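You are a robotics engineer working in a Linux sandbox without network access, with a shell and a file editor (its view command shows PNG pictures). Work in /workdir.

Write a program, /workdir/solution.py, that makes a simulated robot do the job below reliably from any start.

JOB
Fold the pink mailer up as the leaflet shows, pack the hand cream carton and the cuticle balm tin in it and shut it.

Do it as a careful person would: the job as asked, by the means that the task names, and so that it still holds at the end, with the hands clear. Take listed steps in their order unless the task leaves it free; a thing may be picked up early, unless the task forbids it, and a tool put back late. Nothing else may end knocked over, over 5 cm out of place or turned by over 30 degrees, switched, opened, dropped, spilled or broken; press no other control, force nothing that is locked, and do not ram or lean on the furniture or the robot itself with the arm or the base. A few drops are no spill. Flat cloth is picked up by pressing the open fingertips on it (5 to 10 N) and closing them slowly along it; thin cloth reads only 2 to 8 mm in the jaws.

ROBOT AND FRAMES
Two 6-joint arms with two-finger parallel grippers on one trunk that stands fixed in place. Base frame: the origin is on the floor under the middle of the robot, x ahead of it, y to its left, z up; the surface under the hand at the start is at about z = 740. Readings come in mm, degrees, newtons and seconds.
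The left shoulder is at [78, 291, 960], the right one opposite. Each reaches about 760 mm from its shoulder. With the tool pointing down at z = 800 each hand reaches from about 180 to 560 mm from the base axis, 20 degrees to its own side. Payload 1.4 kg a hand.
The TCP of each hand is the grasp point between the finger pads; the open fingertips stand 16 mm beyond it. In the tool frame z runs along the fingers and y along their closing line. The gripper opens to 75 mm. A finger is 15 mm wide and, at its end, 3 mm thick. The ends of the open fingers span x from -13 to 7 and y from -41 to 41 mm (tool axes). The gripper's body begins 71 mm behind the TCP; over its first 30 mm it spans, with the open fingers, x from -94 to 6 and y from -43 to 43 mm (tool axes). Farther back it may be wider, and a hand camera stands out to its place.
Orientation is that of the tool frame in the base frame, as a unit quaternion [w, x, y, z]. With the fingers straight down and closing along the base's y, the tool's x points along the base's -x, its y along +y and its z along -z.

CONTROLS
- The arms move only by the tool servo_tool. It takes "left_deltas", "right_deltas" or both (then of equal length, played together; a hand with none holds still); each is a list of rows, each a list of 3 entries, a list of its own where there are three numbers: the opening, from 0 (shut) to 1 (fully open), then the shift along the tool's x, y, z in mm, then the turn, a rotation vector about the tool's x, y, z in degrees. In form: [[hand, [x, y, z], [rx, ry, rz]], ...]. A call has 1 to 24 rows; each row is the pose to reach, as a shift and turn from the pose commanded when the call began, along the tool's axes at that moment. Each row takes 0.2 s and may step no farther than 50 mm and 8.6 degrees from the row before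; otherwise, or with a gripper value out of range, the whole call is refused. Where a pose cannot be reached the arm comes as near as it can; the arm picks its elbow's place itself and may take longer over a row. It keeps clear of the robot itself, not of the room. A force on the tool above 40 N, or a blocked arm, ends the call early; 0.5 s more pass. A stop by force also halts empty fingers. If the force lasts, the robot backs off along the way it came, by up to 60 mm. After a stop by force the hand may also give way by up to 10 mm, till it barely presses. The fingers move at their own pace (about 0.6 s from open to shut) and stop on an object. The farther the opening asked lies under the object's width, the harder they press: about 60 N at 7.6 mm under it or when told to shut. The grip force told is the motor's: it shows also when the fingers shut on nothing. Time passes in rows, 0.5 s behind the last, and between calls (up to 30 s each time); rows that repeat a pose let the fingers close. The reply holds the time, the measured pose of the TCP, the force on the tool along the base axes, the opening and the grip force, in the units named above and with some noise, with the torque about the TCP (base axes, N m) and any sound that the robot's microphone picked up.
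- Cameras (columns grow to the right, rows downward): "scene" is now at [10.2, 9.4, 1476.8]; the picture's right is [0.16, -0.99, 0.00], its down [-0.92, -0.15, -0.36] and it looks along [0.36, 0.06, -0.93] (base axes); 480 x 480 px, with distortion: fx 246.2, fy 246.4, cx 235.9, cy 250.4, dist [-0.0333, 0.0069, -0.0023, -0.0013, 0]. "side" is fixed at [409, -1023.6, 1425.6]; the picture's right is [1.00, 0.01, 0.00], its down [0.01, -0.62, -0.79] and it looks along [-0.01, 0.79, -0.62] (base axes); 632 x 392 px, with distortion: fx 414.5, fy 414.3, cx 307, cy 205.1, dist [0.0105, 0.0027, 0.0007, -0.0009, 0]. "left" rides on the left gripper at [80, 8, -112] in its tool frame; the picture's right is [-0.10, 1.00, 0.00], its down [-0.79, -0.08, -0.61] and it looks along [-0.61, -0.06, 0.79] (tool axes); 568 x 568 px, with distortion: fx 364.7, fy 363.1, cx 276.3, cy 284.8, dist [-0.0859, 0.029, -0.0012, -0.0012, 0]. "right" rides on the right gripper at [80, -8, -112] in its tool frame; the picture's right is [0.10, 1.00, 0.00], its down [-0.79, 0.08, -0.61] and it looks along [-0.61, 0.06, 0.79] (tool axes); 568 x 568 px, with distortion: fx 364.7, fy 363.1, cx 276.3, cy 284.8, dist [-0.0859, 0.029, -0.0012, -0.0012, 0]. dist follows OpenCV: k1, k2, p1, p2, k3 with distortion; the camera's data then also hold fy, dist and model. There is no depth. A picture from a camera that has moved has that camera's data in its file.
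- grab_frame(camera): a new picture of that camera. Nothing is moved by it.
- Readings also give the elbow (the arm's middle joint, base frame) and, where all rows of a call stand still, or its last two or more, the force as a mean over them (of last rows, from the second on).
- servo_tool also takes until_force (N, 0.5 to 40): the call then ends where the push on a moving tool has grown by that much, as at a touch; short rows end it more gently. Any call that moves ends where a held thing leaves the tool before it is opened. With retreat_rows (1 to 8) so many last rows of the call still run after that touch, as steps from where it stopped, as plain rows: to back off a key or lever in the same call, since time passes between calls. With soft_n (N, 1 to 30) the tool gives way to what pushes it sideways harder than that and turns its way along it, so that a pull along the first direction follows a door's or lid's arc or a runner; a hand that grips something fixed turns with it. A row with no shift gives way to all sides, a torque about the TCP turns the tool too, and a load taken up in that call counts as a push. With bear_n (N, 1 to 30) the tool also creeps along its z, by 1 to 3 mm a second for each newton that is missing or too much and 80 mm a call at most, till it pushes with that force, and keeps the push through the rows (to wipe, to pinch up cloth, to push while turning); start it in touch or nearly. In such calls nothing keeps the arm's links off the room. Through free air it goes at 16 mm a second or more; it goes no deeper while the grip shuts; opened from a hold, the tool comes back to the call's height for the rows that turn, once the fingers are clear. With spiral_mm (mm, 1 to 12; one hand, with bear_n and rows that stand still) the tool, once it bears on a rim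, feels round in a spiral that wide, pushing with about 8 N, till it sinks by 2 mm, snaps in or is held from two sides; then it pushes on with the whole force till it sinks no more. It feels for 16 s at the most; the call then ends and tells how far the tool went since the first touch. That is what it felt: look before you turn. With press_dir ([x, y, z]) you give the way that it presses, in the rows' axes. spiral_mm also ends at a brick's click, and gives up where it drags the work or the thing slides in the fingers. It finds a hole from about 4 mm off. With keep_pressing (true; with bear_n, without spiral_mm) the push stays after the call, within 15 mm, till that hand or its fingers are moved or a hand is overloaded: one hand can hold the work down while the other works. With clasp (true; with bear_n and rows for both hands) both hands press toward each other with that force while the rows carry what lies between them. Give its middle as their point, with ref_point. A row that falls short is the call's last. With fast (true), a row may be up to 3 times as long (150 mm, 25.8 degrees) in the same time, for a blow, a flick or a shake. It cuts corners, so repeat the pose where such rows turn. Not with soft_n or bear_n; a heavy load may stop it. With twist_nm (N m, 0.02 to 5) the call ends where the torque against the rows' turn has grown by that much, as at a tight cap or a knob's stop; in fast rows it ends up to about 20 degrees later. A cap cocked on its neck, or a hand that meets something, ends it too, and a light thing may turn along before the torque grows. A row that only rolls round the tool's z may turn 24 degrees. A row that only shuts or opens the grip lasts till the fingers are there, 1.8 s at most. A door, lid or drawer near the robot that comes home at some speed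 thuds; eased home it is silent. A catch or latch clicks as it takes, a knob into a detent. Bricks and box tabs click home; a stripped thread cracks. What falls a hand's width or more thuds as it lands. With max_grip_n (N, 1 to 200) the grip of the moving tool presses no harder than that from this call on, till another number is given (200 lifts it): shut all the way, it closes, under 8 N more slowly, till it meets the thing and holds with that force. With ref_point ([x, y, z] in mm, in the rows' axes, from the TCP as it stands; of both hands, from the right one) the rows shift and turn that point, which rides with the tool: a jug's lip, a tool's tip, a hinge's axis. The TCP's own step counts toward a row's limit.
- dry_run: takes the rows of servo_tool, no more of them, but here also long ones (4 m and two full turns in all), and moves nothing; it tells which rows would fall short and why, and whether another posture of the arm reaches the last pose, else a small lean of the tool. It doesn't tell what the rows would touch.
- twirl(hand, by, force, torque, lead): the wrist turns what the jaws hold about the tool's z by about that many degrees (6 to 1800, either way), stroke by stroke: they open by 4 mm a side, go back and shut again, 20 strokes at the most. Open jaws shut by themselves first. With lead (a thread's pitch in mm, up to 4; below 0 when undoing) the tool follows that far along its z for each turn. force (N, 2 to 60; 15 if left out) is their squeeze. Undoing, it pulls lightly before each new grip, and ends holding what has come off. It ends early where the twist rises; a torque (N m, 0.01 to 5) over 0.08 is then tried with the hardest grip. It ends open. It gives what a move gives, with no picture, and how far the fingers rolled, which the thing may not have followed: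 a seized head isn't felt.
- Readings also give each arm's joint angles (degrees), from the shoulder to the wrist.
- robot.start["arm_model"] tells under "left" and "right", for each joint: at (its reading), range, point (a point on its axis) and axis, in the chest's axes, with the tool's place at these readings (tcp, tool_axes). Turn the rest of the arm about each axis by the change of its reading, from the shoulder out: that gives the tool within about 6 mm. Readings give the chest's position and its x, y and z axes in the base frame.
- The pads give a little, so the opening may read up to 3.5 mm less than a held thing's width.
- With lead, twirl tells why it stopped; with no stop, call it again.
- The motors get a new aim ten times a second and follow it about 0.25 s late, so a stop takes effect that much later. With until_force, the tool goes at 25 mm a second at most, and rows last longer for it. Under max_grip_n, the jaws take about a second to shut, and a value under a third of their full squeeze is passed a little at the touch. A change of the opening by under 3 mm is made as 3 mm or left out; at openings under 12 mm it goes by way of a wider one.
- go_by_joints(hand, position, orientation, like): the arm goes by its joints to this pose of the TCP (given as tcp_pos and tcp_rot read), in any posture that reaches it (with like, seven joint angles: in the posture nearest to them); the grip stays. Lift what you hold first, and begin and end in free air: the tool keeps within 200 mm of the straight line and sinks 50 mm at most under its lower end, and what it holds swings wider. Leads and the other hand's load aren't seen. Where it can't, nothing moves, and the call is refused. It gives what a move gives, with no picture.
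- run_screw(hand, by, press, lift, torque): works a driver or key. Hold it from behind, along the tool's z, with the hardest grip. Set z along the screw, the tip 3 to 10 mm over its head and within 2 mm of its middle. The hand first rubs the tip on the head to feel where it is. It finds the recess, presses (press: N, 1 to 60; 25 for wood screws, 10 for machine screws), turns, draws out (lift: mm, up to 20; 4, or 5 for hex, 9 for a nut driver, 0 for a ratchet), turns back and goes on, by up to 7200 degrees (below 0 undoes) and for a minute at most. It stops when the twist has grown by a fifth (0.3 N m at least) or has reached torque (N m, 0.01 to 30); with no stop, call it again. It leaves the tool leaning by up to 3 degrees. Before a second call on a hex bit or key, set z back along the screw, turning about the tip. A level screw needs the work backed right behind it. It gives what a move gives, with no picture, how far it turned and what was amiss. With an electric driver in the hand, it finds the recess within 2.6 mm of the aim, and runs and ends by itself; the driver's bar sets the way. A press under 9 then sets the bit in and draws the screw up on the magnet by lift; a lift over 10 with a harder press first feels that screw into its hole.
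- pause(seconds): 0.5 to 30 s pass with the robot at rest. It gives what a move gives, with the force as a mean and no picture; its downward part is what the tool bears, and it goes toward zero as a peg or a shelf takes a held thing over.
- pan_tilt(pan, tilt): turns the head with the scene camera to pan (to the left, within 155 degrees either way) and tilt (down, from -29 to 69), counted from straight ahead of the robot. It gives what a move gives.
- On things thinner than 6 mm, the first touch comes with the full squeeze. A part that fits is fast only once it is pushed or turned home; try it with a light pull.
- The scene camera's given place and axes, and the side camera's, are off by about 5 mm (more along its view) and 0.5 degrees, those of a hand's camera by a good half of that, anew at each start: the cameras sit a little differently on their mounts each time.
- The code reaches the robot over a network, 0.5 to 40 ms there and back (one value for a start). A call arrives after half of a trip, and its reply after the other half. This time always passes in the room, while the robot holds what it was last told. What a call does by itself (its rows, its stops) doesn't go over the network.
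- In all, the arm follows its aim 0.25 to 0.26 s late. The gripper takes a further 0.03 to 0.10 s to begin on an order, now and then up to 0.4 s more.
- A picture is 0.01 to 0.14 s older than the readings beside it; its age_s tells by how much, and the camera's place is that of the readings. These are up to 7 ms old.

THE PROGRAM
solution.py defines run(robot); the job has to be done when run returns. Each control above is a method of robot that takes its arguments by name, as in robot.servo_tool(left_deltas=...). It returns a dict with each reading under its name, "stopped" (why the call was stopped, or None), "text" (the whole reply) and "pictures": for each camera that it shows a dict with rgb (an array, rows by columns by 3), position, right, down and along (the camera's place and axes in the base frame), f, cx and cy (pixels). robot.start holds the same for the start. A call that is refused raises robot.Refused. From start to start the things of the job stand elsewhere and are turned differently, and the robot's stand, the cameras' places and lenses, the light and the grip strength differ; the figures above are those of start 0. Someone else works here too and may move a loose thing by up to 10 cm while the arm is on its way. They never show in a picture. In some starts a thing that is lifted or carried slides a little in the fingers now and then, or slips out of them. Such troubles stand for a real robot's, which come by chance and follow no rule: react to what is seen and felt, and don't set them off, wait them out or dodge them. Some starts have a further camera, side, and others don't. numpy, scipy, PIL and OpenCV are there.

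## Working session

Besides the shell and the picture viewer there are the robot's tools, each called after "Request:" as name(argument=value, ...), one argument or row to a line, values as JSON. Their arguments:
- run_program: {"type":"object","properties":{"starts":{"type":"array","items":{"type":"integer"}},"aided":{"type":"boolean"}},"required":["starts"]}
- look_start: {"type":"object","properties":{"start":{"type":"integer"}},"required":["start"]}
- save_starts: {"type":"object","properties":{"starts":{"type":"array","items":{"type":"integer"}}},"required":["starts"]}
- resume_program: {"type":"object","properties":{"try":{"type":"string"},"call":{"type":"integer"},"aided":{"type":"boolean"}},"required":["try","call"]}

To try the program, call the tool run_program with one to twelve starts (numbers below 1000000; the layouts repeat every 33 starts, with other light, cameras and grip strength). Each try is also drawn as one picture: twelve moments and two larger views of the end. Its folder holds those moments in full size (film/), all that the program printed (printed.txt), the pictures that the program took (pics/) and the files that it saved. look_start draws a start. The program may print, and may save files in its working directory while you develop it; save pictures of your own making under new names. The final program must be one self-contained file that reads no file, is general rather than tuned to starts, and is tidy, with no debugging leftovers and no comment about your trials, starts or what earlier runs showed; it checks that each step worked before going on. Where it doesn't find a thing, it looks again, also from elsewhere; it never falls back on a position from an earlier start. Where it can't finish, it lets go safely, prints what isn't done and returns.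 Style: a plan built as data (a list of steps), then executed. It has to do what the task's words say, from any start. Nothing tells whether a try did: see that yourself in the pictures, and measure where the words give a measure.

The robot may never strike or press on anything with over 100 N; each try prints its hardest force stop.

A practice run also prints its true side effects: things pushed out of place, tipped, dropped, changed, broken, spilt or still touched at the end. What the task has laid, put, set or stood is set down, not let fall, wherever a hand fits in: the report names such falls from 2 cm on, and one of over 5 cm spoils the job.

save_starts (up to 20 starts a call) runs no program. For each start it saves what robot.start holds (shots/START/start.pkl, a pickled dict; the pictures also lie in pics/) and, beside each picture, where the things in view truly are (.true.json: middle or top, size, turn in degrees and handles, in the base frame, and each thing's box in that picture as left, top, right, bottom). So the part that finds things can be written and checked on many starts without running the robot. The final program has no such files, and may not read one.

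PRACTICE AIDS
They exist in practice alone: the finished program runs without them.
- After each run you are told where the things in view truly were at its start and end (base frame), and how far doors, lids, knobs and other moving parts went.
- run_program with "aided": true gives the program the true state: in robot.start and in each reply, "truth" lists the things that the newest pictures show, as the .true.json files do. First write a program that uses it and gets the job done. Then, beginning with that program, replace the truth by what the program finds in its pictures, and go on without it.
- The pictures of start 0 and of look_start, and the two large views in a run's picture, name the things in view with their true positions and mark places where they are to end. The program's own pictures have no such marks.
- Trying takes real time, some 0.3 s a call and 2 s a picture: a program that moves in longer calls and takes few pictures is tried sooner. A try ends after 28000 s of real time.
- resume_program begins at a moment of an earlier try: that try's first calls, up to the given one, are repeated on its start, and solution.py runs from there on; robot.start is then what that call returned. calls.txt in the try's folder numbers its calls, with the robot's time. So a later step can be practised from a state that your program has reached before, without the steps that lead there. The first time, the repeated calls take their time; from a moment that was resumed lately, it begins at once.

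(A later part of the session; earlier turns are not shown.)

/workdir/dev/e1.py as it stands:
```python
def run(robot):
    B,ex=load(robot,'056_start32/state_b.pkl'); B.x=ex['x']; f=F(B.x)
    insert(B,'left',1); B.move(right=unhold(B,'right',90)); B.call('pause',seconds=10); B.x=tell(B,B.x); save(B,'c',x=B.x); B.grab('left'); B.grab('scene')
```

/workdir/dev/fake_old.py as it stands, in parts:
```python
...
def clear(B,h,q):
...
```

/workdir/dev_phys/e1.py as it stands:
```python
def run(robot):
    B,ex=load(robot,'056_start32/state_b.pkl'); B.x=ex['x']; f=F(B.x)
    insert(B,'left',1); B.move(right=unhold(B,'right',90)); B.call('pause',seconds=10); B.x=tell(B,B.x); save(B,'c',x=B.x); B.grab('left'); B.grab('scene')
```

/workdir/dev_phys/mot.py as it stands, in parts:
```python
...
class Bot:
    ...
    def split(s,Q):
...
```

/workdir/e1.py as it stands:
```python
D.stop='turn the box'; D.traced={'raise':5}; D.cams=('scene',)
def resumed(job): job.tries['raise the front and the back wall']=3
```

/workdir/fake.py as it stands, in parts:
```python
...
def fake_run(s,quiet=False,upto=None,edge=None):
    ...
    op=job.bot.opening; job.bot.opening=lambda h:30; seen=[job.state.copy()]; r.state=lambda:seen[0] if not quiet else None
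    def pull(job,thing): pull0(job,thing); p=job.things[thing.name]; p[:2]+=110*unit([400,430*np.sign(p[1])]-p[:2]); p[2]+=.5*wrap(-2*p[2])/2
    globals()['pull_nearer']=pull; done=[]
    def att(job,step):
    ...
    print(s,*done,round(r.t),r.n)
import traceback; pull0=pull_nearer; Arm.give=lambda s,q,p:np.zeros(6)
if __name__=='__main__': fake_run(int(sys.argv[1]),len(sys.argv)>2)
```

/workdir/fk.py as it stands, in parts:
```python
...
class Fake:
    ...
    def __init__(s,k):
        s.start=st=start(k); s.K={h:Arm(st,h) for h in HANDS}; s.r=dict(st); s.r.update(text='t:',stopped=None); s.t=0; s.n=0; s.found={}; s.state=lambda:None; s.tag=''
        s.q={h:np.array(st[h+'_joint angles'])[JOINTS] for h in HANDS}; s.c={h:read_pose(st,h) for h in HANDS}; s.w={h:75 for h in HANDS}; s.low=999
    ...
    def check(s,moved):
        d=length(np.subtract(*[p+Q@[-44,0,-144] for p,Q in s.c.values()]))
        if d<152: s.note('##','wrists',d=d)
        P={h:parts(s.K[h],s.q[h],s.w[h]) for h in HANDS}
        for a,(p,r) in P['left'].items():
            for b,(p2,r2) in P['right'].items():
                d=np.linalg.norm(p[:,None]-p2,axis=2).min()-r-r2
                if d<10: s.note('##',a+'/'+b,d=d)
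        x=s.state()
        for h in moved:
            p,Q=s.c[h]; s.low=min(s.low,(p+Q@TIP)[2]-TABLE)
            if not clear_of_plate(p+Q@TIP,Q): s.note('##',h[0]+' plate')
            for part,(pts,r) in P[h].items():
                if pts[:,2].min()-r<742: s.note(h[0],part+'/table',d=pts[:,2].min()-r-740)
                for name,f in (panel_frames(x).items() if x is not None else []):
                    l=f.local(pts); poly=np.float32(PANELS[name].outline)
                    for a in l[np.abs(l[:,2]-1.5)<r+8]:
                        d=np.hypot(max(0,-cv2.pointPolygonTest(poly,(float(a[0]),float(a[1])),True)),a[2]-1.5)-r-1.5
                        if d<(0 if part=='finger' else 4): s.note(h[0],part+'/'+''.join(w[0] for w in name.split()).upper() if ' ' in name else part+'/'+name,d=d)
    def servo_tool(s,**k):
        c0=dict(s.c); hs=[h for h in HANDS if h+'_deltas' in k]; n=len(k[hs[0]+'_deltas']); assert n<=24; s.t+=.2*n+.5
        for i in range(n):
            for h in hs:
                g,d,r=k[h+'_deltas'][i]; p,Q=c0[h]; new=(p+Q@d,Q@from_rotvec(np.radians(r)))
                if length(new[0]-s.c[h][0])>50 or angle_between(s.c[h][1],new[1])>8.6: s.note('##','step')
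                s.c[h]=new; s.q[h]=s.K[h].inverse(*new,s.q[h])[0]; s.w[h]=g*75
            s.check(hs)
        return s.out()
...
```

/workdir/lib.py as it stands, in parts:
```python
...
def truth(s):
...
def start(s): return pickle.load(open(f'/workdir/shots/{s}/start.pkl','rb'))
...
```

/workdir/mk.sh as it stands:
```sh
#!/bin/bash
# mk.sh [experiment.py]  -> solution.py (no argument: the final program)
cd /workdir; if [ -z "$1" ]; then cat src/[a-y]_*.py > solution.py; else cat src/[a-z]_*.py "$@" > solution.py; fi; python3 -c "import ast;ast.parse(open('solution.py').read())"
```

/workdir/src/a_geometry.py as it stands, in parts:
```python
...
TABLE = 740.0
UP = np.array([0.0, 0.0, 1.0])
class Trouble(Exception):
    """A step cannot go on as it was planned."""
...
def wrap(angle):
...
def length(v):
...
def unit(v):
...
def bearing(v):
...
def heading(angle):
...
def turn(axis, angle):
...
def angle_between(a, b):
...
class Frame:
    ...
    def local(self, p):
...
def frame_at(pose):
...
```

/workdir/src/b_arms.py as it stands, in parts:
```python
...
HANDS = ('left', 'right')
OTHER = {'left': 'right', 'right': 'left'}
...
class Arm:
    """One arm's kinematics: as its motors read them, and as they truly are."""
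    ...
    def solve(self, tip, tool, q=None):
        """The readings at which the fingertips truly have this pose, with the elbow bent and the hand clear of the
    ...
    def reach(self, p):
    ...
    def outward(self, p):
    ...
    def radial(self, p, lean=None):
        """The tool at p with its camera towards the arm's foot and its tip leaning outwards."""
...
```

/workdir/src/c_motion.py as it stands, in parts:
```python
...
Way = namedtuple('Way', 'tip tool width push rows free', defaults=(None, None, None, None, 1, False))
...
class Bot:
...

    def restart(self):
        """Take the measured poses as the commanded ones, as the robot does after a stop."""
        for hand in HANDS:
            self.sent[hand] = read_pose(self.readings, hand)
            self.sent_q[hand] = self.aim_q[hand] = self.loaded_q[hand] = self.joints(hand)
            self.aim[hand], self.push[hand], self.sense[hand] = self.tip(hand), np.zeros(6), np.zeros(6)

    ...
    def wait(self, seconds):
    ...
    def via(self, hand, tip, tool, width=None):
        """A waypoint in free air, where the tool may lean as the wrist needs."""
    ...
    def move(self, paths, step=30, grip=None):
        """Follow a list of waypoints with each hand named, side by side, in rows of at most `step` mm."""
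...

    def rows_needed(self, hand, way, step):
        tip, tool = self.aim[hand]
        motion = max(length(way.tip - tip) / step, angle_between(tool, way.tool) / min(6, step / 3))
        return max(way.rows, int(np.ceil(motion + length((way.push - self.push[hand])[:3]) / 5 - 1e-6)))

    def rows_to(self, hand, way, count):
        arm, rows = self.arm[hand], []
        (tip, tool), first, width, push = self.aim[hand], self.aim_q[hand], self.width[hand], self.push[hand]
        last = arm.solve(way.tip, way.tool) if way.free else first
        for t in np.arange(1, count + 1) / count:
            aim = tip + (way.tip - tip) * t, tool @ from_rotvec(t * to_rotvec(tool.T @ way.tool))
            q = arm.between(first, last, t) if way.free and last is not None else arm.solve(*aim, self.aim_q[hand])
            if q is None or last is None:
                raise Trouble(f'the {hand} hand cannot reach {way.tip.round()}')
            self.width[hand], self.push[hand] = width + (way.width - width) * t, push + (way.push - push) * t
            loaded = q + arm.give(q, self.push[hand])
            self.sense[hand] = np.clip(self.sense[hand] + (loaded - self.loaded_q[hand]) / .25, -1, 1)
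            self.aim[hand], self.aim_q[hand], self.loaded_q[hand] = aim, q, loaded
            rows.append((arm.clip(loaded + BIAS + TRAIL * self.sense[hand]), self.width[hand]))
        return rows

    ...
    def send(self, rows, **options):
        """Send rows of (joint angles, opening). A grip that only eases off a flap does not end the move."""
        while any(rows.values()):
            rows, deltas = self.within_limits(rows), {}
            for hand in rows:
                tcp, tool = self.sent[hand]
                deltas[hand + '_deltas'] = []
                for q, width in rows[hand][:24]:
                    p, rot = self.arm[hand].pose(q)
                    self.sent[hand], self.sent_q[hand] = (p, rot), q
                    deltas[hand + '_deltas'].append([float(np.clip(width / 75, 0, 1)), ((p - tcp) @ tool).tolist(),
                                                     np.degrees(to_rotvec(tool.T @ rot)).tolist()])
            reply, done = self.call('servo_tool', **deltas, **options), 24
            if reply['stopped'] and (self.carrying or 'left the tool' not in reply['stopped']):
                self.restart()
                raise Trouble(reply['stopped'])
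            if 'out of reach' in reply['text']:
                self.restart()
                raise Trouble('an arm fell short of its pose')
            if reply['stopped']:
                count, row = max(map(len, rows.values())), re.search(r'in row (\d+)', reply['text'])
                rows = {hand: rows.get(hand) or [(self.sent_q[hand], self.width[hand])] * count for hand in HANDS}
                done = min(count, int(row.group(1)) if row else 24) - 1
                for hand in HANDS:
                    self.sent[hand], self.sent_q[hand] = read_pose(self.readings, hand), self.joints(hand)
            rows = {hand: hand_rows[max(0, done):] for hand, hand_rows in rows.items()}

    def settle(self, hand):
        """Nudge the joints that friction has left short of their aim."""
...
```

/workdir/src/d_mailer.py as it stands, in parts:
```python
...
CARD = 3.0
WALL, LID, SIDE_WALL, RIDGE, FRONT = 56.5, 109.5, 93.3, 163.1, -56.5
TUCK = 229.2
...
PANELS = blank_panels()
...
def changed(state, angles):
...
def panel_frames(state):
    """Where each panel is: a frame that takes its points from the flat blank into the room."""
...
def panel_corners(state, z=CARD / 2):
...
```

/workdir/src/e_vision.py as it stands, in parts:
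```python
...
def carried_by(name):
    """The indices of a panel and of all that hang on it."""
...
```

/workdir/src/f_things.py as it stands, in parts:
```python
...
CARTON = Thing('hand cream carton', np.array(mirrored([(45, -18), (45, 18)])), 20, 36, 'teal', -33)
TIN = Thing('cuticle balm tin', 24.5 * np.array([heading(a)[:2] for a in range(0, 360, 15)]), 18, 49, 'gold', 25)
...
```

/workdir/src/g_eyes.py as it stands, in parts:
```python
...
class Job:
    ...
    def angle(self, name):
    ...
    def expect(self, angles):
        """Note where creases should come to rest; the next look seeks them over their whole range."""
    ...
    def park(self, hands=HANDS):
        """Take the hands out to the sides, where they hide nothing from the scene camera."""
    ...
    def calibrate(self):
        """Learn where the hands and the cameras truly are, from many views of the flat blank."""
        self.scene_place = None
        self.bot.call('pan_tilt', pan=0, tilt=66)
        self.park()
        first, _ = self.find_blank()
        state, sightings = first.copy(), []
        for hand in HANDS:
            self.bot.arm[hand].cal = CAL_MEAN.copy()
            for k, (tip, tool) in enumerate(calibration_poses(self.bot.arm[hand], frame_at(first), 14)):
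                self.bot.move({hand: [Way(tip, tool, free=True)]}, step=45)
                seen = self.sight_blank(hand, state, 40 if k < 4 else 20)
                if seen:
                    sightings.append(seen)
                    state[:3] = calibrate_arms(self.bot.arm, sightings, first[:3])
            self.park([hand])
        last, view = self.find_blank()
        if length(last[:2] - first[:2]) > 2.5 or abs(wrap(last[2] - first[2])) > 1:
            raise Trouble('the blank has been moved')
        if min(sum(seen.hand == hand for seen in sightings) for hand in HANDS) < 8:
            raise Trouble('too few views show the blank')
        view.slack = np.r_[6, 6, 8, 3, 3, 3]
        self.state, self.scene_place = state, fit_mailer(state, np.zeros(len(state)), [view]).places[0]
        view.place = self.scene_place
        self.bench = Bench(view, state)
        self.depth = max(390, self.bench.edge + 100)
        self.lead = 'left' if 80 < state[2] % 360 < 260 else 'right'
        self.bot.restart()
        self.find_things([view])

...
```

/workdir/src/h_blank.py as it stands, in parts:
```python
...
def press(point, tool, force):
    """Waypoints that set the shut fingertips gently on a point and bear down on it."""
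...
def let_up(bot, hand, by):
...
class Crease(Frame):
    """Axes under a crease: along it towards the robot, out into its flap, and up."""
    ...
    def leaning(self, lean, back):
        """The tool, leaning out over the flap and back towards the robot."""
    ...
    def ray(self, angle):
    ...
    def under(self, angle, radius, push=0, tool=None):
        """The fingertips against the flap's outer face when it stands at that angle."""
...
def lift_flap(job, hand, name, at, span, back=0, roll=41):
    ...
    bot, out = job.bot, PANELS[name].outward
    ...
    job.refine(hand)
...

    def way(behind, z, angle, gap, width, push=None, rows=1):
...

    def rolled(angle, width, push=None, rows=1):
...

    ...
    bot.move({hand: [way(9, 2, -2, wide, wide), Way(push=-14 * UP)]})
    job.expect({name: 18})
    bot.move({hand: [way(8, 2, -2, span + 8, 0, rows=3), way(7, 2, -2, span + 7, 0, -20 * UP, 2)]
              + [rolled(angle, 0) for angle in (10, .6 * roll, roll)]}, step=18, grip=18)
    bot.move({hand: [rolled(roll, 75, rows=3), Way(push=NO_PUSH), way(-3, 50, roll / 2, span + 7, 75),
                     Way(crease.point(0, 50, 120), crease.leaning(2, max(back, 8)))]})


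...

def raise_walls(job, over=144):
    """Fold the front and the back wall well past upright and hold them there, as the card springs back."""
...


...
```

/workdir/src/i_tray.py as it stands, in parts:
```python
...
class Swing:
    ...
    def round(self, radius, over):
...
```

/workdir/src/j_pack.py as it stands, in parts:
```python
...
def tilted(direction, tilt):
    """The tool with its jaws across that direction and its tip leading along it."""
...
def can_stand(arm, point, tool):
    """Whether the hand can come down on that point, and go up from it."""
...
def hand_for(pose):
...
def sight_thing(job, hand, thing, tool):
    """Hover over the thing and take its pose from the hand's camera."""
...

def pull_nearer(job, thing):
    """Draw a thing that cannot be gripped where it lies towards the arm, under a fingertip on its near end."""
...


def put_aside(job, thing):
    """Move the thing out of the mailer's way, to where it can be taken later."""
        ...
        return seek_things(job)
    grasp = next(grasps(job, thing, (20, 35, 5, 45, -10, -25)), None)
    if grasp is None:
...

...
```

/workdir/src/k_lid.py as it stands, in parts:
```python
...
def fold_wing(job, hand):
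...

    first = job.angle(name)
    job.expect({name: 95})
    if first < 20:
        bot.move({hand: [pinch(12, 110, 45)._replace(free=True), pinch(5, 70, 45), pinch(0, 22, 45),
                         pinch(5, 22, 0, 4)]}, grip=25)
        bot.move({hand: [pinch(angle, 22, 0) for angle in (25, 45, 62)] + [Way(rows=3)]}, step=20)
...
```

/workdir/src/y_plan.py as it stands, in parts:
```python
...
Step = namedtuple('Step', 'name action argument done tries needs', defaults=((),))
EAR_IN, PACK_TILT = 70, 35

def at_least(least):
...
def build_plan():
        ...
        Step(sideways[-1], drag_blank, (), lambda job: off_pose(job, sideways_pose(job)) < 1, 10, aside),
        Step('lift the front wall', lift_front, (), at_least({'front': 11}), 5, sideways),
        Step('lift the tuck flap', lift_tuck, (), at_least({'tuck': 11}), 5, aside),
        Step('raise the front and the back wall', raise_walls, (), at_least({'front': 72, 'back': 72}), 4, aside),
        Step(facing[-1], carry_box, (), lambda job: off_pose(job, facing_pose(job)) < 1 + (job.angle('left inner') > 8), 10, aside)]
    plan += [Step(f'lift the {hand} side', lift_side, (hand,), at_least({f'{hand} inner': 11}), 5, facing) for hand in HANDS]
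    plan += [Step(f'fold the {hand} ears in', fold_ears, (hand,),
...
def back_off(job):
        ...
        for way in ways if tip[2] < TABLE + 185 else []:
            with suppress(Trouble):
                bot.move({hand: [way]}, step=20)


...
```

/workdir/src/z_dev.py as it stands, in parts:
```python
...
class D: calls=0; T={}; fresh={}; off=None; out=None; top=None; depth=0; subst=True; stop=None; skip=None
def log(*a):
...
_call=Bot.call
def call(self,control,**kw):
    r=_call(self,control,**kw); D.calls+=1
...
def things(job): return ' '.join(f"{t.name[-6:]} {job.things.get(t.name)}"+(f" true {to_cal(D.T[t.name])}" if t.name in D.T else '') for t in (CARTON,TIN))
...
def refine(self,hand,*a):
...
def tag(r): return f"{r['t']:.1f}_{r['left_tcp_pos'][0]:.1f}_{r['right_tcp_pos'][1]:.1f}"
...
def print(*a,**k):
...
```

Request:
resume_program(
  try="runs/059_start13",
  call=179,
  aided=true,
)

```text
start 13: the program crashed; ended at 256 s after 0 calls; force stops 1, the hardest at 40 N; side effects: none; picture: runs/060_start13/film.png
truly, at the start (base frame, mm): pink mailer middle [467.0, -183.0, 741.0], turned -35.0 degrees; hand cream carton middle [367.0, 36.0, 750.0], turned 55.0 degrees; pink mailer inside top [469.0, -179.0, 743.0], turned -35.0 degrees; cuticle balm tin middle [499.0, -423.0, 749.0], turned 26.0 degrees; pink mailer left inner wall middle [308.0, -71.0, 741.0], turned to 0.0 degrees (shut 90.0, open 0.0); pink mailer left wall top middle [336.0, -91.0, 741.0], turned to 0.0 degrees (shut 90.0, open 0.0); pink mailer left back ear middle [422.0, -46.0, 741.0], turned to 0.0 degrees (shut 90.0, open 0.0); pink mailer left outer wall middle [364.0, -111.0, 741.0], turned to -0.0 degrees (shut 90.0, open 0.0); pink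 mailer left lid wing middle [481.0, 21.0, 741.0], turned to 0.0 degrees (shut 90.0, open 0.0); pink mailer left front ear middle [323.0, -188.0, 741.0], turned to -0.0 degrees (shut 90.0, open 0.0); pink mailer back wall middle [517.0, -110.0, 741.0], turned to -0.0 degrees (shut 90.0, open 0.0); pink mailer lid middle [567.0, -40.0, 741.0], turned to -0.0 degrees (shut 90.0, open 0.0); pink mailer front wall middle [416.0, -254.0, 741.0], turned to 0.0 degrees (shut 90.0, open 0.0); pink mailer tuck flap middle [614.0, 28.0, 741.0], turned to -0.0 degrees (shut 90.0, open 0.0); pink mailer right back ear middle [611.0, -178.0, 741.0], turned to 0.0 degrees (shut 90.0, open 0.0)
truly, at the end (base frame, mm): pink mailer middle [391.0, -64.0, 741.0], turned 0.0 degrees; hand cream carton middle [367.0, 395.0, 750.0], turned -163.0 degrees; pink mailer inside top [391.0, -60.0, 743.0], turned 0.0 degrees; cuticle balm tin middle [368.0, -460.0, 749.0], turned 14.0 degrees; pink mailer left front ear middle [276.0, -149.0, 749.0], turned to 0.0 degrees (shut 90.0, open 0.0); pink mailer front wall middle [391.0, -151.0, 749.0], turned to 13.5 degrees (shut 90.0, open 0.0); pink mailer tuck flap middle [392.0, 191.0, 751.0], turned to 20.6 degrees (shut 90.0, open 0.0); pink mailer left outer wall middle [266.0, -63.0, 742.0], turned to 0.0 degrees (shut 90.0, open 0.0); pink mailer left wall top middle [231.0, -63.0, 742.0], turned to -0.0 degrees (shut 90.0, open 0.0); pink mailer left inner wall middle [197.0, -63.0, 742.0], turned to -0.0 degrees (shut 90.0, open 0.0); pink mailer left lid wing middle [287.0, 111.0, 742.0], turned to 0.4 degrees (shut 90.0, open 0.0); pink mailer lid middle [392.0, 110.0, 742.0], turned to -0.1 degrees (shut 90.0, open 0.0); pink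 mailer right front ear middle [506.0, -150.0, 749.0], turned to 0.1 degrees (shut 90.0, open 0.0); pink mailer left back ear middle [277.0, 23.0, 742.0], turned to 0.1 degrees (shut 90.0, open 0.0); pink mailer back wall middle [392.0, 24.0, 742.0], turned to 0.1 degrees (shut 90.0, open 0.0); pink mailer right outer wall middle [516.0, -65.0, 742.0], turned to 0.0 degrees (shut 90.0, open 0.0)
truly, parts that move: pink mailer left inner wall turns from 90 (shut) to 0 (open) degrees: 0 at the start, 0 to 0 on the way, -0 at the end; pink mailer left wall top turns from 90 (shut) to 0 (open) degrees: 0 at the start, 0 to 0 on the way, -0 at the end; pink mailer left back ear turns from 90 (shut) to 0 (open) degrees: 0 at the start, 0 to 0.1 on the way, 0.1 at the end; pink mailer left outer wall turns from 90 (shut) to 0 (open) degrees: -0 at the start, -0 to 0.3 on the way, 0 at the end; pink mailer left lid wing turns from 90 (shut) to 0 (open) degrees: 0 at the start, 0 to 0.4 on the way, 0.4 at the end; pink mailer left front ear turns from 90 (shut) to 0 (open) degrees: -0 at the start, -0.1 to -0 on the way, 0 at the end; pink mailer back wall turns from 90 (shut) to 0 (open) degrees: -0 at the start, -0.1 to 0.1 on the way, 0.1 at the end; pink mailer lid turns from 90 (shut) to 0 (open) degrees: -0 at the start, -0.2 to -0 on the way, -0.1 at the end
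Traceback (most recent call last):
  File "solution.py", line 1800, in run
    try: _run(robot); log('END')
         ~~~~^^^^^^^
  File "solution.py", line 1690, in run
    job, undone = Job(robot), list(PLAN)
                  ~~~^^^^^^^
  File "solution.py", line 1775, in init
    f=sorted(glob.glob(f'/workdir/runs/*/s*_{tag(robot.start)}.gz'))[-1]; undump(self,pickle.load(gzip.open(f)),robot); D.skip=D.top; log('resumed',f); self.bot.readings.update(robot.start); resumed(self)
      ~~~~~~~~~~~~~~~~~~~~~~~~~~~~~~~~~~~~~~~~~~~~~~~~~~~~~~~~~~~~~~^^^^
IndexError: list index out of range
```

```bash
cd /workdir; python3 - <<'E'
s=open('src/z_dev.py').read()
s=s.replace("""f=sorted(glob.glob(f'/workdir/runs/*/s*_{tag(robot.start)}.gz'))[-1];""","""me=np.float64(tag(robot.start).split('_')); f=min(sorted(glob.glob('/workdir/runs/*/s0*.gz'))[::-1],key=lambda f:length(np.float64(os.path.basename(f)[:-3].split('_')[1:])-me)); log(me);""")
open('src/z_dev.py','w').write(s)
E
./mk.sh e1.py
```

```text
(no output)
```

Request:
resume_program(
  try="runs/059_start13",
  call=179,
  aided=true,
)

```text
start 13: the program ran to its end; ended at 282 s after 38 calls; force stops 1, the hardest at 40 N; side effects: none; picture: runs/061_start13/film.png
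truly, at the start (base frame, mm): pink mailer middle [467.0, -183.0, 741.0], turned -35.0 degrees; hand cream carton middle [367.0, 36.0, 750.0], turned 55.0 degrees; pink mailer inside top [469.0, -179.0, 743.0], turned -35.0 degrees; cuticle balm tin middle [499.0, -423.0, 749.0], turned 26.0 degrees; pink mailer left inner wall middle [308.0, -71.0, 741.0], turned to 0.0 degrees (shut 90.0, open 0.0); pink mailer left wall top middle [336.0, -91.0, 741.0], turned to 0.0 degrees (shut 90.0, open 0.0); pink mailer left back ear middle [422.0, -46.0, 741.0], turned to 0.0 degrees (shut 90.0, open 0.0); pink mailer left outer wall middle [364.0, -111.0, 741.0], turned to -0.0 degrees (shut 90.0, open 0.0); pink mailer left lid wing middle [481.0, 21.0, 741.0], turned to 0.0 degrees (shut 90.0, open 0.0); pink mailer left front ear middle [323.0, -188.0, 741.0], turned to -0.0 degrees (shut 90.0, open 0.0); pink mailer back wall middle [517.0, -110.0, 741.0], turned to -0.0 degrees (shut 90.0, open 0.0); pink mailer lid middle [567.0, -40.0, 741.0], turned to -0.0 degrees (shut 90.0, open 0.0); pink mailer front wall middle [416.0, -254.0, 741.0], turned to 0.0 degrees (shut 90.0, open 0.0); pink mailer tuck flap middle [614.0, 28.0, 741.0], turned to -0.0 degrees (shut 90.0, open 0.0); pink mailer right back ear middle [611.0, -178.0, 741.0], turned to 0.0 degrees (shut 90.0, open 0.0)
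truly, at the end (base frame, mm): pink mailer middle [392.0, -64.0, 741.0], turned 0.0 degrees; hand cream carton middle [367.0, 395.0, 750.0], turned -163.0 degrees; pink mailer inside top [392.0, -60.0, 743.0], turned 0.0 degrees; cuticle balm tin middle [368.0, -460.0, 749.0], turned 14.0 degrees; pink mailer tuck flap middle [393.0, 191.0, 751.0], turned to 20.6 degrees (shut 90.0, open 0.0); pink mailer left front ear middle [276.0, -150.0, 749.0], turned to 0.0 degrees (shut 90.0, open 0.0)
truly, parts that move: pink mailer left inner wall turns from 90 (shut) to 0 (open) degrees: 0 at the start, 0 to 0 on the way, -0 at the end; pink mailer left wall top turns from 90 (shut) to 0 (open) degrees: 0 at the start, 0 to 0 on the way, -0 at the end; pink mailer left back ear turns from 90 (shut) to 0 (open) degrees: 0 at the start, 0 to 0.1 on the way, 0.1 at the end; pink mailer left outer wall turns from 90 (shut) to 0 (open) degrees: -0 at the start, -0 to -0 on the way, 0 at the end; pink mailer left lid wing turns from 90 (shut) to 0 (open) degrees: 0 at the start, 0 to 0.4 on the way, 0.4 at the end; pink mailer left front ear turns from 90 (shut) to 0 (open) degrees: -0 at the start, -0 to -0 on the way, 0 at the end; pink mailer back wall turns from 90 (shut) to 0 (open) degrees: -0 at the start, -0 to 0.1 on the way, 0.1 at the end; pink mailer lid turns from 90 (shut) to 0 (open) degrees: -0 at the start, -0.1 to -0 on the way, -0.1 at the end
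raise the front and the back wall: stopped in row 5 (right hand): the force on the tool passed its limit at 40 N (the readings are from after the stop); the commanded pose is now the measured one
Stopped: could not raise the front and the back wall. Not done: raise the front and the back wall; turn the box to face the robot; lift the left side; lift the right side; fold the left ears in; fold the right ears in; set the walls upright; roll the left side in; roll the right side in; pack the hand cream carton; pack the cuticle balm tin; fold the left wing; fold the right wing; fold the tuck flap; shut the lid.
```

```bash
cd /workdir; cut -c1-200 runs/061_start13/log.txt
```

```text
0 [ 256.2  316.7 -190.3]
179 resumed /workdir/runs/059_start13/s0179_256.1_316.9_-190.2.gz
179 STEP raise the front and the back wall t=256
181    >  [393.9 -63.1 360.2] front=14 tuck=21 | l[-33 256 166] d[-5.8  0.6  1.5] w75 r[ -48 -127  161] d[-5  -1.2 -3.5] w75
183    >  [393.9 -63.1 360.2] front=14 tuck=21 | l[ -6 147 124] d[-4.5  2.1  0.6] w75 r[ -18 -140  124] d[-4.4 -0.4 -0.3] w75
185    >  [393.9 -63.1 360.2] front=14 tuck=21 | l[-2 75 94] d[-3.5  4.8 -3.3] w75 r[  -1 -153   97] d[-3.8 -1.3 -1.8] w75
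186   refine left [-1.  -1.4 -0.4] err [-1.2 -1.3 -0.5]
187   !! ['stopped in row 5 (right hand): the force on the tool passed its limit at 40 N (the readings are from after the stop); the commanded pose is now the measured one']
188    >  [394.9 -63.1 360.2] front=14 | l[ 0 35  6] d[ 0 -0 -0] w0 r[  -4 -136    6] d[-0  0  0] w0
188 PRINT raise the front and the back wall: stopped in row 5 (right hand): the force on the tool passed its limit at 40 N (the readings are from after the stop); the commanded pose is now the measure
190    >  [394.9 -63.1 360.2] front=14 | l[ 1 36  5] d[-0.4  0.6 -0.6] w0 r[  -4 -136    6] d[-0   0.1 -0.1] w0
192    >  [394.9 -63.1 360.2] front=14 | l[-9 59 49] d[ 2.1 -1.2 -4 ] w0 r[  -4 -136    6] d[-0   0.1 -0.1] w0
194    >  [394.9 -63.1 360.2] front=14 | l[ -9  59 128] d[-2.5  1  -9.9] w0 r[  -4 -136    6] d[-0   0.1 -0.1] w0
196    >  [394.9 -63.1 360.2] front=14 | l[ -9  59 128] d[-2.6  0.8 -9.7] w0 r[  -4 -135    6] d[-0.5  0.1  0.1] w0
198    >  [394.9 -63.1 360.2] front=14 | l[ -9  58 128] d[-2.6  0.7 -9.6] w0 r[  -7 -174   37] d[-3.3  3.6 -5.9] w0
200    >  [394.9 -63.1 360.2] front=14 | l[ -9  58 128] d[-2.5  0.7 -9.5] w0 r[  -7 -174  117] d[-2.4  3.1 -6.6] w0
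202    >  [394.9 -63.1 360.2] front=14 tuck=21 | l[-21 165 159] d[ 3  -2.5 -2.4] w27 r[ -34 -155  146] d[ 4.4  0.1 -3.9] w27
204    >  [394.9 -63.1 360.2] front=14 tuck=21 | l[-47 254 186] d[ 3.8 -1.8 -0.4] w53 r[ -59 -145  174] d[ 3.8  1.4 -4 ] w53
206    >  [394.9 -63.1 360.2] front=14 tuck=21 |
209   look 0.9s  [394.9 -63.1 360.2] err[-1.1 -0.3 -0.1] front=14 tuck=21
209 PRINT Stopped: could not raise the front and the back wall. Not done: raise the front and the back wall; turn the box to face the robot; lift the left side; lift the right side; fold the left ears
211    >  [394.9 -63.1 360.2] front=14 tuck=21 |
213    >  [394.9 -63.1 360.2] front=14 tuck=21 |
215    >  [394.9 -63.1 360.2] front=14 tuck=21 |
217    >  [394.9 -63.1 360.2] tuck=21 |
217 END
```

```bash
cd /workdir; cat > t1.py <<'E'
exec(open('/workdir/lib.py').read())
st=start(0); A={h:Arm(st,h) for h in HANDS}; a=A['left']
for r in (150,180,200,250,300,400,450,500,550,600,650,700):
    p=a.foot+[r,0,TABLE+7]; ok=[l for l in range(-45,80,3) if (q:=a.solve(p,a.radial(p,l))) is not None and q[3]<86]
    print(r,ok and (ok[0],ok[-1]),end='; ')
print()
def tl(d,t,l): return turn(heading(d),l)@tilted(d,t)
for s in range(33):
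    T=truth(s)
    for th in (CARTON,TIN):
        pose=np.r_[T[th.name]['centre'][:2],T[th.name]['yaw']]; arm=A[hand_for(pose)]; p=frame_at(pose).origin; out=bearing(arm.outward(p))
        ds=(pose[2],pose[2]+180) if th is CARTON else out+np.array([0,-45,45,-90,90])
        f=lambda L,ts:[(round(wrap(d-out)),t,l) for l in L for t in ts for d in ds if can_stand(arm,p,tl(d,t,l))]
        if not f([0],(20,35,5,45,-10,-25)) or arm.reach(p)>560 or arm.reach(p)<200: print(s,th.name[-6:],pose,round(arm.reach(p)),round(wrap(2*(pose[2]-out))/2),f([0,8,-8,15,-15,22,-22],(20,35,5,45,55,-10,-25))[:4])
E
python3 t1.py
```

```text
150 (-45, -12); 180 (-45, 0); 200 (-45, 0); 250 (-45, 18); 300 (-36, 54); 400 (-18, 66); 450 (-6, 69); 500 (6, 75); 550 (15, 78); 600 (27, 78); 650 (39, 78); 700 (51, 78); 
0 carton [ 205.  356. -161.] 155 -2 [(-2, -25, 0), (-2, -25, 8), (-2, -25, -8), (-2, -25, 15)]
1 carton [630. 233.   1.] 574 8 [(8, 35, 0), (8, 45, 0), (8, 55, 0), (8, 35, 8)]
4 carton [222. 319.  94.] 163 87 [(87, 20, 0), (-93, 20, 0), (-93, 5, 0), (-93, -10, 0)]
7 carton [701. 196. 177.] 649 6 [(6, 45, 0), (6, 55, 0), (6, 45, 8), (6, 55, 8)]
9 carton [246. 288.  57.] 186 61 [(61, 5, 0), (61, -10, 0), (61, -25, 0), (61, 5, 8)]
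9 lm tin [ 258. -303. -106.] 198 75 [(-90, 20, 0), (90, 20, 0), (-90, 5, 0), (90, 5, 0)]
10 carton [ 249.  351. -109.] 196 56 [(56, 20, 0), (56, 35, 0), (56, 5, 0), (56, 45, 0)]
27 carton [ 706.  242. -108.] 649 77 []
27 lm tin [ 648. -320.  -41.] 588 -39 [(0, 35, 0), (-45, 35, 0), (45, 35, 0), (0, 45, 0)]
28 carton [680. 358. -60.] 623 -65 [(-65, 35, 15), (-65, 45, 15), (-65, 55, 15), (115, -25, -15)]
29 carton [581. 365.  95.] 525 88 [(-92, 20, 8), (-92, 35, 8), (-92, 5, 8), (-92, 45, 8)]
```

```bash
cd /workdir; python3 - <<'E'
import re
def sub(f,a,b,n=1):
    s=open(f).read(); assert a in s,(f,a); open(f,'w').write(s.replace(a,b) if n==0 else s.replace(a,b,n))
def cut(f,start,end,new):
    s=open(f).read(); i=s.index(start); j=s.index(end,i) if end else len(s); open(f,'w').write(s[:i]+new+s[j:])
open('ed.py','w').write('''def sub(f,a,b,n=1):
    import glob; f=glob.glob('/workdir/src/'+f+'_*')[0] if len(f)==1 else f
    s=open(f).read(); assert a in s,(f,a); open(f,'w').write(s.replace(a,b) if n==0 else s.replace(a,b,n))
def cut(f,start,end,new):
    import glob; f=glob.glob('/workdir/src/'+f+'_*')[0] if len(f)==1 else f
    s=open(f).read(); i=s.index(start); j=s.index(end,i) if end else len(s); open(f,'w').write(s[:i]+new+s[j:])
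''')
exec(open('ed.py').read())
cut('c','    def rows_needed','    def rows_to','''    def landing(self, hand, way):
        """Whether the fingertips come down close to the table, so that they have to slow down."""
        return way.tip[2] < min(TABLE + 15, self.aim[hand][0][2] - 8)

    def rows_needed(self, hand, way, step):
        tip, tool = self.aim[hand]
        motion = max(length(way.tip - tip) / step, angle_between(tool, way.tool) / min(6, step / 3))
        motion = 1 + 2 * motion if self.landing(hand, way) else motion
        return max(way.rows, int(np.ceil(motion + length((way.push - self.push[hand])[:3]) / 5 - 1e-6)))

''')
sub('c','''        for t in np.arange(1, count + 1) / count:
''','''        for t in 1 - np.linspace(1, 0, count + 1)[1:] ** (2 if self.landing(hand, way) else 1):
''')
sub('c','''            if 'out of reach' in reply['text']:
                self.restart()
                raise Trouble('an arm fell short of its pose')
''','''            for hand, short in re.findall(r'(left|right) hand out of reach.*?: rows? ([\\d, -]+)', reply['text']):
                if str(len(deltas.get(hand + '_deltas', []))) in re.findall(r'\\d+', short):
                    self.rebase(hand)
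                    raise Trouble(f'the {hand} hand fell short of its pose')
''')
sub('c','''    def call(self''','''    def rebase(self, hand):
        """Command the pose where the hand is, as the commanded pose is unknown once a row has fallen short."""
        with suppress(Trouble):
            self.call('go_by_joints', hand=hand, position=self.readings[hand + '_tcp_pos'],
                      orientation=self.readings[hand + '_tcp_rot'], like=self.readings[hand + '_joint angles'])
        self.restart([hand])

    def call(self''')
sub('c','''    def restart(self):
        """Take the measured poses as the commanded ones, as the robot does after a stop."""
        for hand in HANDS:''','''    def restart(self, hands=HANDS):
        """Take the measured poses as the commanded ones, as the robot does after a stop."""
        for hand in hands:''')
sub('g','''                self.bot.move({hand: [Way(tip, tool, free=True)]}, step=45)
                seen''','''                with suppress(Trouble):
                    self.bot.move({hand: [Way(tip, tool, free=True)]}, step=45)
                seen''')
sub('g','''        self.bot.restart()
        self.find_things''','''        self.park()
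        self.find_things''')
sub('h','''    job.expect({name: 18})
    bot.move({hand: [way(8, 2, -2, span + 8, 0, rows=3), way(7, 2, -2, span + 7, 0, -20 * UP, 2)]
              + [rolled(angle, 0) for angle in (10, .6 * roll, roll)]}, step=18, grip=18)
''','''    first = job.angle(name)
    job.expect({name: first + 15})
    bot.move({hand: [way(8, 2, -2, span + 8, 0, rows=3), way(7, 2, -2, span + 7, 0, -20 * UP, 2)]
              + [rolled(angle, 0) for angle in (10, .6 * roll, roll)] + [Way(rows=8)] * (first > 7)}, step=18, grip=18)
''')
sub('h','[Way(rows=8)] * (first > 7)','[Way(rows=8)] * int(first > 7)')
cut('h','def raise_walls',None,'''def raise_back(job, top=96):
    """Pinch the tuck flap and swing the lid up by it, pulling it straight so that only the back wall's crease gives."""
    bot, lead, hand = job.bot, job.lead, OTHER[job.lead]
    first, flap = job.angle('back'), job.angle('tuck')
    back = Crease(job.box, (0, WALL), (0, 1))
    tool = back.leaning(-30, 8)

    def pinch(angle, tuck, width, force=0, out=0, rows=1):
        frame = panel_frames(changed(job.state, {'back': angle, 'lid': job.angle('lid') + 8 * force, 'tuck': tuck}))['tuck']
        tip = frame.point(0, TUCK + 36, CARD / 2 + max(0, width / 2 - 9)) + out * back.ray(angle)
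        return Way(tip, back.leaning(90 - max(36, angle + tuck), 4), width,
                   force * (2 * back.ray(angle) + 1.5 * back.ray(angle + 90)), rows)

    start = pinch(first, flap, 38, out=50)
    bot.move({lead: [bot.via(lead, back.point(0, -75, 100), tool)], hand: [bot.via(hand, start.tip + 70 * UP, start.tool)]})
    job.refine(lead)
    back = Crease(job.box, (0, WALL), (0, 1))
    bot.move({lead: press(back.point(0, -35, CARD), tool, 14), hand: [pinch(first, flap, 38, out=45)]})
    bot.settle(hand)
    bot.move({hand: [pinch(first, flap, 38, rows=4), pinch(first, max(flap, 34), 0, rows=5)]}, grip=25)
    job.expect({'back': 50})
    bot.move({hand: [pinch(angle, 30, 0, 1) for angle in np.linspace(first + 6, top, 8)]}, step=25)
    bot.wait(6)
    bot.move({hand: [pinch(angle, 30, 0, .3) for angle in np.linspace(top, 55, 4)]
              + [pinch(52, 30, 30, rows=3), pinch(52, 30, 30, out=45)]}, step=25)
    bot.move({lead: let_up(bot, lead, 70)})


def fold_walls(job, over=144):
    """Fold the front and the back wall well past upright and hold them there, as the card springs back."""
    bot, lead, other = job.bot, job.lead, OTHER[job.lead]
    front = Crease(job.box, (0, -WALL), (0, -1))
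    tool, high = front.leaning(-10, 10), np.vstack(panel_corners(job.state))[:, 2].max() - TABLE + 40
    bot.move({lead: [bot.via(lead, front.point(0, 150, 120), front.leaning(35, 5))],
              other: [bot.via(other, front.point(25, -270, high), tool), bot.via(other, front.point(0, -85, high), tool)]})
    job.refine(lead)
    front, back = Crease(job.box, (0, -WALL), (0, -1)), Crease(job.box, (0, WALL), (0, 1))
    first = job.angle('front') - 10
    start = front.under(first, 48, tool=front.leaning(52, 5))
    bot.move({lead: [start._replace(tip=start.tip + 45 * front.ray(0))], other: press(front.point(-5, -80, CARD), tool, 12)})
    bot.settle(lead)
    job.expect({'front': 83})
    bot.move({lead: [start] + [front.under(a, 48 - max(0, a - 90) / 9, 3 + a / 60, front.leaning(50 + a / 8, 5))
                               for a in np.linspace(first + 15, over, 7)] + [Way(push=-10 * UP)]}, step=20)
    start = back.under(job.angle('back') - 12, 46, tool=back.leaning(58, 3))
    bot.move({other: let_up(bot, other, 40) + [bot.via(other, front.point(0, -85, high), tool),
                                               bot.via(other, back.point(0, 190, high), back.leaning(30, 3)),
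                                               Way(back.point(0, 190, 60), start.tool), Way(back.point(0, 110, 30))]})
    job.expect({'back': 80})
    bot.move({other: [start] + [back.under(a, 46, 2 + a / 30, back.leaning(58 - max(0, a - 60) / 6, 5))
                                for a in np.linspace(job.angle('back') - 25, over, 6)] + [back.under(over, 46, 10)]}, step=20)
    bot.wait(9)
    bot.move({hand: [crease.under(a, 46) for a in np.linspace(130, 62, 4)] + [Way(crease.point(0, 110, 70))]
              for hand, crease in ((lead, front), (other, back))}, step=20)


''')
sub('h','''    start = back.under(job.angle('back') - 12''','''    first = job.angle('back') - 12
    start = back.under(first''')
sub('h',"np.linspace(job.angle('back') - 25, over, 6)","np.linspace(first + 15, over, 6)")
cut('j','def pull_nearer','def put_aside','''def turn_carton(job, thing):
    """Push one end of a carton that lies too far off and crosswise, so that it turns to point at the arm."""
    bot, hand = job.bot, hand_for(job.things[thing.name])
    arm, point = bot.arm[hand], frame_at(job.things[thing.name]).origin
    outward = bearing(arm.outward(point))
    tool = next((tilted(outward, tilt) for tilt in (35, 45, 50, 10, -20)
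                 if can_stand(arm, point + 20 * heading(outward), tilted(outward, tilt))), None)
    if tool is None or thing is not CARTON:
        raise Trouble(f'the {thing.name} is out of reach')
    pose = sight_thing(job, hand, thing, tool)
    askew = wrap(2 * (pose[2] - outward)) / 2
    pivot = frame_at(pose).origin - 20 * heading(outward + askew)
    path = [pivot + turn(UP, outward + askew * t) @ [55, np.sign(askew) * gap, 11]
            for t, gap in ((1, 45), (1, 21), (.75, 21), (.5, 21), (.25, 21), (.25, 40))]
    bot.move({hand: [Way(path[0] + 30 * UP, tool, 0, rows=3), Way(path[0] + 4 * UP)]})
    bot.settle(hand)
    bot.move({hand: [Way(p) for p in path[1:]] + [Way(path[-1] + 40 * UP), bot.via(hand, point + 130 * UP, tool)]}, step=12)


''')
sub('j','pull_nearer(job, thing)','turn_carton(job, thing)')
sub('j','(20, 35, 5, 45, -10, -25)','(20, 35, 5, 45, 50, -10, -25)')
sub('y','''at_least({'front': 11}), 5''','''at_least({'front': LIFTED}), 6''')
sub('y','''at_least({'tuck': 11}), 5''','''at_least({'tuck': LIFTED}), 6''')
sub('y','''inner': 11}), 5''','''inner': LIFTED}), 6''')
sub('y','EAR_IN, PACK_TILT = 70, 35','LIFTED, EAR_IN, PACK_TILT = 23, 70, 35')
sub('y','''        Step('raise the front and the back wall', raise_walls,''','''        Step('raise the back wall', raise_back, (), at_least({'back': 38}), 4, aside),
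        Step('fold the front and the back wall up', fold_walls,''')
sub('fake.py',"""    def pull(job,thing): pull0(job,thing); p=job.things[thing.name]; p[:2]+=110*unit([400,430*np.sign(p[1])]-p[:2]); p[2]+=.5*wrap(-2*p[2])/2
    globals()['pull_nearer']=pull""","""    def pull(job,thing): pull0(job,thing); p=job.things[thing.name]; p[0]+=15; p[2]+=.7*wrap(-2*p[2])/2
    globals()['turn_carton']=pull""")
sub('fake.py','pull0=pull_nearer','pull0=turn_carton')
sub('fake.py',"fake_run(int(sys.argv[1]),len(sys.argv)>2)","fake_run(int(sys.argv[1]),'q' in sys.argv,int(sys.argv[-1]) if len(sys.argv)>2 and sys.argv[-1]!='q' else None)")
sub('fk.py',"    def servo_tool(s,**k):","    def servo_tool(s,**k):\n        s.r.pop('pictures',None)")
E
grep -h "out of reach" runs/*/log.txt runs/*/printed.txt | cut -c1-200 | grep -o "out of reach.*" | cut -c1-110 | sort | uniq | awk 'NR%3==0' | head; python3 fake.py 27 9; python3 fake.py 28 q 9;  python3 fake.py 29 q 9
```

```text
out of reach, approached as far as the arm can: row 1 (row 1: the arm would meet the robot's body; short by 19
out of reach, approached as far as the arm can: row 2 (row 2: the arm would meet the robot's body; short by 4.
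out of reach, approached as far as the arm can: row 6 (row 6: the arm would meet the robot's body; short by 11
out of reach, approached as far as the arm can: row 8 (row 8: joint 4 at its end (1 is at the shoulder); short
out of reach, approached as far as the arm can: row 9 (row 9: the arm would meet the robot's body; short by 9.
27 TROUBLE put the hand cream carton aside the left hand cannot reach [748. 257. 751.] 132
put the hand cream carton aside 9s [511. -17.  42.]
27 TROUBLE put the hand cream carton aside the left hand cannot reach [748. 257. 751.] 132
put the hand cream carton aside 6s [511. -17.  42.]
27 TROUBLE put the hand cream carton aside the left hand cannot reach [748. 257. 751.] 132
put the hand cream carton aside 6s [511. -17.  42.]
27 TROUBLE put the hand cream carton aside the left hand cannot reach [748. 257. 751.] 132
put the hand cream carton aside 6s [511. -17.  42.]
27 TROUBLE put the hand cream carton aside the left hand cannot reach [748. 257. 751.] 132
put the hand cream carton aside 6s [511. -17.  42.]
27 TROUBLE put the hand cream carton aside the left hand cannot reach [748. 257. 751.] 132
put the hand cream carton aside 6s [511. -17.  42.]
27 TROUBLE put the hand cream carton aside the left hand cannot reach [748. 257. 751.] 132
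put the hand cream carton aside 6s [511. -17.  42.]
27 TROUBLE put the hand cream carton aside the left hand cannot reach [748. 257. 751.] 132
put the hand cream carton aside 6s [511. -17.  42.]
27 TROUBLE put the hand cream carton aside the left hand cannot reach [748. 257. 751.] 132
put the hand cream carton aside 6s [511. -17.  42.]
27 TROUBLE put the hand cream carton aside the left hand cannot reach [748. 257. 751.] 132
put the hand cream carton aside 6s [511. -17.  42.]
27 TROUBLE put the hand cream carton aside the left hand cannot reach [748. 257. 751.] 132
put the hand cream carton aside 6s [511. -17.  42.]
27 TROUBLE put the hand cream carton aside the left hand cannot reach [748. 257. 751.] 132
put the hand cream carton aside 6s [511. -17.  42.]
27 could not put the hand cream carton aside
27 puth puth puth puth puth puth puth puth puth puth puth puth 81 73
28 TROUBLE raise the back wall the left hand cannot reach [404.  24. 942.] 170
28 puth puth layb layb liftf liftf liftt liftt raiseb putc foldf turnb turnb 282 136
29 TROUBLE raise the back wall the left hand cannot reach [391.  26. 942.] 170
29 puth puth putc layb layb liftf liftf liftt liftt raiseb foldf turnb turnb 281 136
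```

```bash
cd /workdir; python3 - <<'E'
exec(open('ed.py').read())
sub('h','back.leaning(90 - max(36, angle + tuck), 4)','back.leaning(90 - max(36, angle + tuck), 22)')
sub('j','''for tilt in (35, 45, 50, 10, -20)
                 if can_stand(arm, point + 20 * heading(outward), tilted(outward, tilt))), None)''','''for tilt in (35, 45, 53, 10, -20)
                 if arm.solve(point + 48 * heading(outward) + 11 * UP, tilted(outward, tilt)) is not None), None)''')
E
python3 fake.py 27 9 | grep -v "^put" | head -20; python3 fake.py 28 q 9;  python3 fake.py 1 9
```

```text
  ~~ put the hand cream carton aside l cam/table -1
  ~~ put the hand cream carton aside l cam/table -4
lay the blank sideways 13s [439.7 -53.3  12.6]
lay the blank sideways 11s [408.  -64.7   0. ]
lift the front wall 19s [408.  -64.7   0. ]
lift the front wall 21s [408.  -64.7   0. ]
lift the tuck flap 19s [408.  -64.7   0. ]
lift the tuck flap 21s [408.  -64.7   0. ]
27 TROUBLE raise the back wall the left hand cannot reach [408. -21. 945.] 170
raise the back wall 11s [408.  -64.7   0. ]
fold the front and the back wall up 41s [408.  -64.7   0. ]
  ~~ fold the front and the back wall up r bar/front -3 rail/front 3
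  ~~ fold the front and the back wall up l rail/lid -1 rail/RW -1 finger/lid -1 bar/lid -3 bar/RW -3 cyl/lid -30 cyl/tuck -31 cam/lid -14 cam/LW -17 cam/tuck -7 stalk/lid -3 stalk/tuck -3 housing/tuck -33 housing/lid -1 forearm/tuck -2 rail/tuck 0 bar/tuck -2
turn the box to face the robot 22s [416.3 -10.8 -75. ]
  ~~ turn the box to face the robot r cam/tuck -16 cam/lid -4 cam/LW -1
turn the box to face the robot 18s [418.   0. -90.]
  ~~ turn the box to face the robot r finger/front -0
27 puth puth layb layb liftf liftf liftt liftt raiseb foldf turnb turnb 252 113
28 TROUBLE raise the back wall the left hand cannot reach [404. -21. 945.] 170
28 puth puth layb layb liftf liftf liftt liftt raiseb putc foldf turnb turnb 283 136
put the hand cream carton aside 33s [389.  54. -93.]
lay the blank sideways 14s [336.7 -38.8 -46.5]
lay the blank sideways 13s [390.9 -61.3   0. ]
lift the front wall 19s [390.9 -61.3   0. ]
lift the front wall 21s [390.9 -61.3   0. ]
lift the tuck flap 19s [390.9 -61.3   0. ]
lift the tuck flap 21s [390.9 -61.3   0. ]
1 TROUBLE raise the back wall the left hand cannot reach [391. -18. 945.] 170
raise the back wall 11s [390.9 -61.3   0. ]
put the cuticle balm tin aside 26s [390.9 -61.3   0. ]
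fold the front and the back wall up 42s [390.9 -61.3   0. ]
  ~~ fold the front and the back wall up r bar/front -3 rail/front 3
  ~~ fold the front and the back wall up l rail/lid -1 rail/RW -1 finger/lid -1 bar/lid -3 bar/RW -3 cyl/lid -30 cyl/tuck -31 cam/lid -14 cam/LW -17 cam/tuck -7 stalk/lid -3 stalk/tuck -3 housing/tuck -33 housing/lid -1 forearm/tuck -2 rail/tuck 0 bar/tuck -2
turn the box to face the robot 22s [398.5 -10.2 -75. ]
  ~~ turn the box to face the robot r cam/tuck -13 cam/lid -1 cam/LW 1
turn the box to face the robot 18s [400.   0. -90.]
  ~~ turn the box to face the robot r finger/front -1
1 puth layb layb liftf liftf liftt liftt raiseb putc foldf turnb turnb 261 127
```

```bash
cd /workdir; python3 - <<'E'
exec(open('ed.py').read())
sub('h','top=96','top=94')
sub('h','[pinch(angle, 30, 0, 1) for angle in','[pinch(angle, 30 - angle / 5, 0, 1) for angle in')
sub('h','[pinch(angle, 30, 0, .3) for angle in','[pinch(angle, 30 - angle / 5, 0, .3) for angle in')
sub('h','pinch(52, 30, 30, rows=3), pinch(52, 30, 30, out=45)','pinch(52, 25, 30, rows=3), pinch(52, 25, 30, out=45)')
sub('fk.py',"                    l=f.local(pts);","                    if list(PANELS).index(name) in s.moving(): continue\n                    l=f.local(pts);")
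sub('fk.py',"s.tag=''","s.tag=''; s.moving=lambda:()")
sub('fake.py',"    def pull(","    r.moving=lambda:[i for n in job.moved for i in carried_by(n)] if 'look' not in r.tag else (); job.interpret=lambda v:job.moved.clear()\n    def pull(")
E
python3 fake.py 28 q 9;  python3 fake.py 1 9 | tail -12; cat > e1.py <<'E'
D.stop='lift the left side'
E
./mk.sh e1.py
```

```text
28 TROUBLE raise the back wall the left hand cannot reach [404. -49. 945.] 170
28 puth puth layb layb liftf liftf liftt liftt raiseb putc foldf turnb turnb 283 136
lift the front wall 21s [390.9 -61.3   0. ]
lift the tuck flap 19s [390.9 -61.3   0. ]
lift the tuck flap 21s [390.9 -61.3   0. ]
1 TROUBLE raise the back wall the left hand cannot reach [391. -46. 945.] 170
raise the back wall 11s [390.9 -61.3   0. ]
put the cuticle balm tin aside 26s [390.9 -61.3   0. ]
fold the front and the back wall up 42s [390.9 -61.3   0. ]
turn the box to face the robot 22s [398.5 -10.2 -75. ]
  ~~ turn the box to face the robot r cam/tuck -13 cam/lid -1 cam/LW 1
turn the box to face the robot 18s [400.   0. -90.]
  ~~ turn the box to face the robot r finger/front -1
1 puth layb layb liftf liftf liftt liftt raiseb putc foldf turnb turnb 261 127
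```

```bash
cd /workdir; cat > t1.py <<'E'
exec(open('/workdir/lib.py').read())
st=start(0); a=Arm(st,'left'); print(a.range.T)
for X in (390,410):
  x=np.r_[X,-65,0,np.zeros(16)]; back=Crease(frame_at(x),(0,WALL),(0,1))
  for ang in (60,70,80,90,96):
    tip=panel_frames(changed(x,{'back':ang,'lid':8,'tuck':12}))['tuck'].point(0,TUCK+36,0)
    print(ang,tip,[(b,q and q[0].round()[[2,3,5]].tolist()) for b in (22,30,40) for q in [(lambda q:None if q is None else [q])(a.solve(tip,back.leaning(90-ang-12,b)))]])
E
python3 t1.py
```

```text
[[-148.  -88.    2.  -88.    2. -118.]
 [ 173.  118.  175.   88.  178.  118.]]
60 [390.   71.8 933. ] [(22, [104.0, 37.0, 34.0]), (30, [113.0, 28.0, 36.0]), (40, [122.0, 16.0, 38.0])]
70 [390.   37.4 944. ] [(22, [88.0, 50.0, 38.0]), (30, [97.0, 41.0, 39.0]), (40, [108.0, 29.0, 40.0])]
80 [390.    1.5 948.9] [(22, [66.0, 66.0, 43.0]), (30, [78.0, 56.0, 43.0]), (40, [90.0, 43.0, 43.0])]
90 [390.  -34.6 947.5] [(22, None), (30, [49.0, 76.0, 47.0]), (40, [67.0, 60.0, 46.0])]
96 [390.  -56.  943.6] [(22, None), (30, None), (40, [48.0, 74.0, 48.0])]
60 [410.   71.8 933. ] [(22, [99.0, 38.0, 33.0]), (30, [109.0, 28.0, 35.0]), (40, [119.0, 15.0, 37.0])]
70 [410.   37.4 944. ] [(22, [83.0, 51.0, 36.0]), (30, [93.0, 41.0, 38.0]), (40, [104.0, 28.0, 38.0])]
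80 [410.    1.5 948.9] [(22, [60.0, 68.0, 41.0]), (30, [73.0, 57.0, 41.0]), (40, [87.0, 43.0, 40.0])]
90 [410.  -34.6 947.5] [(22, None), (30, [42.0, 78.0, 45.0]), (40, [63.0, 60.0, 43.0])]
96 [410.  -56.  943.6] [(22, None), (30, None), (40, [41.0, 75.0, 46.0])]
```

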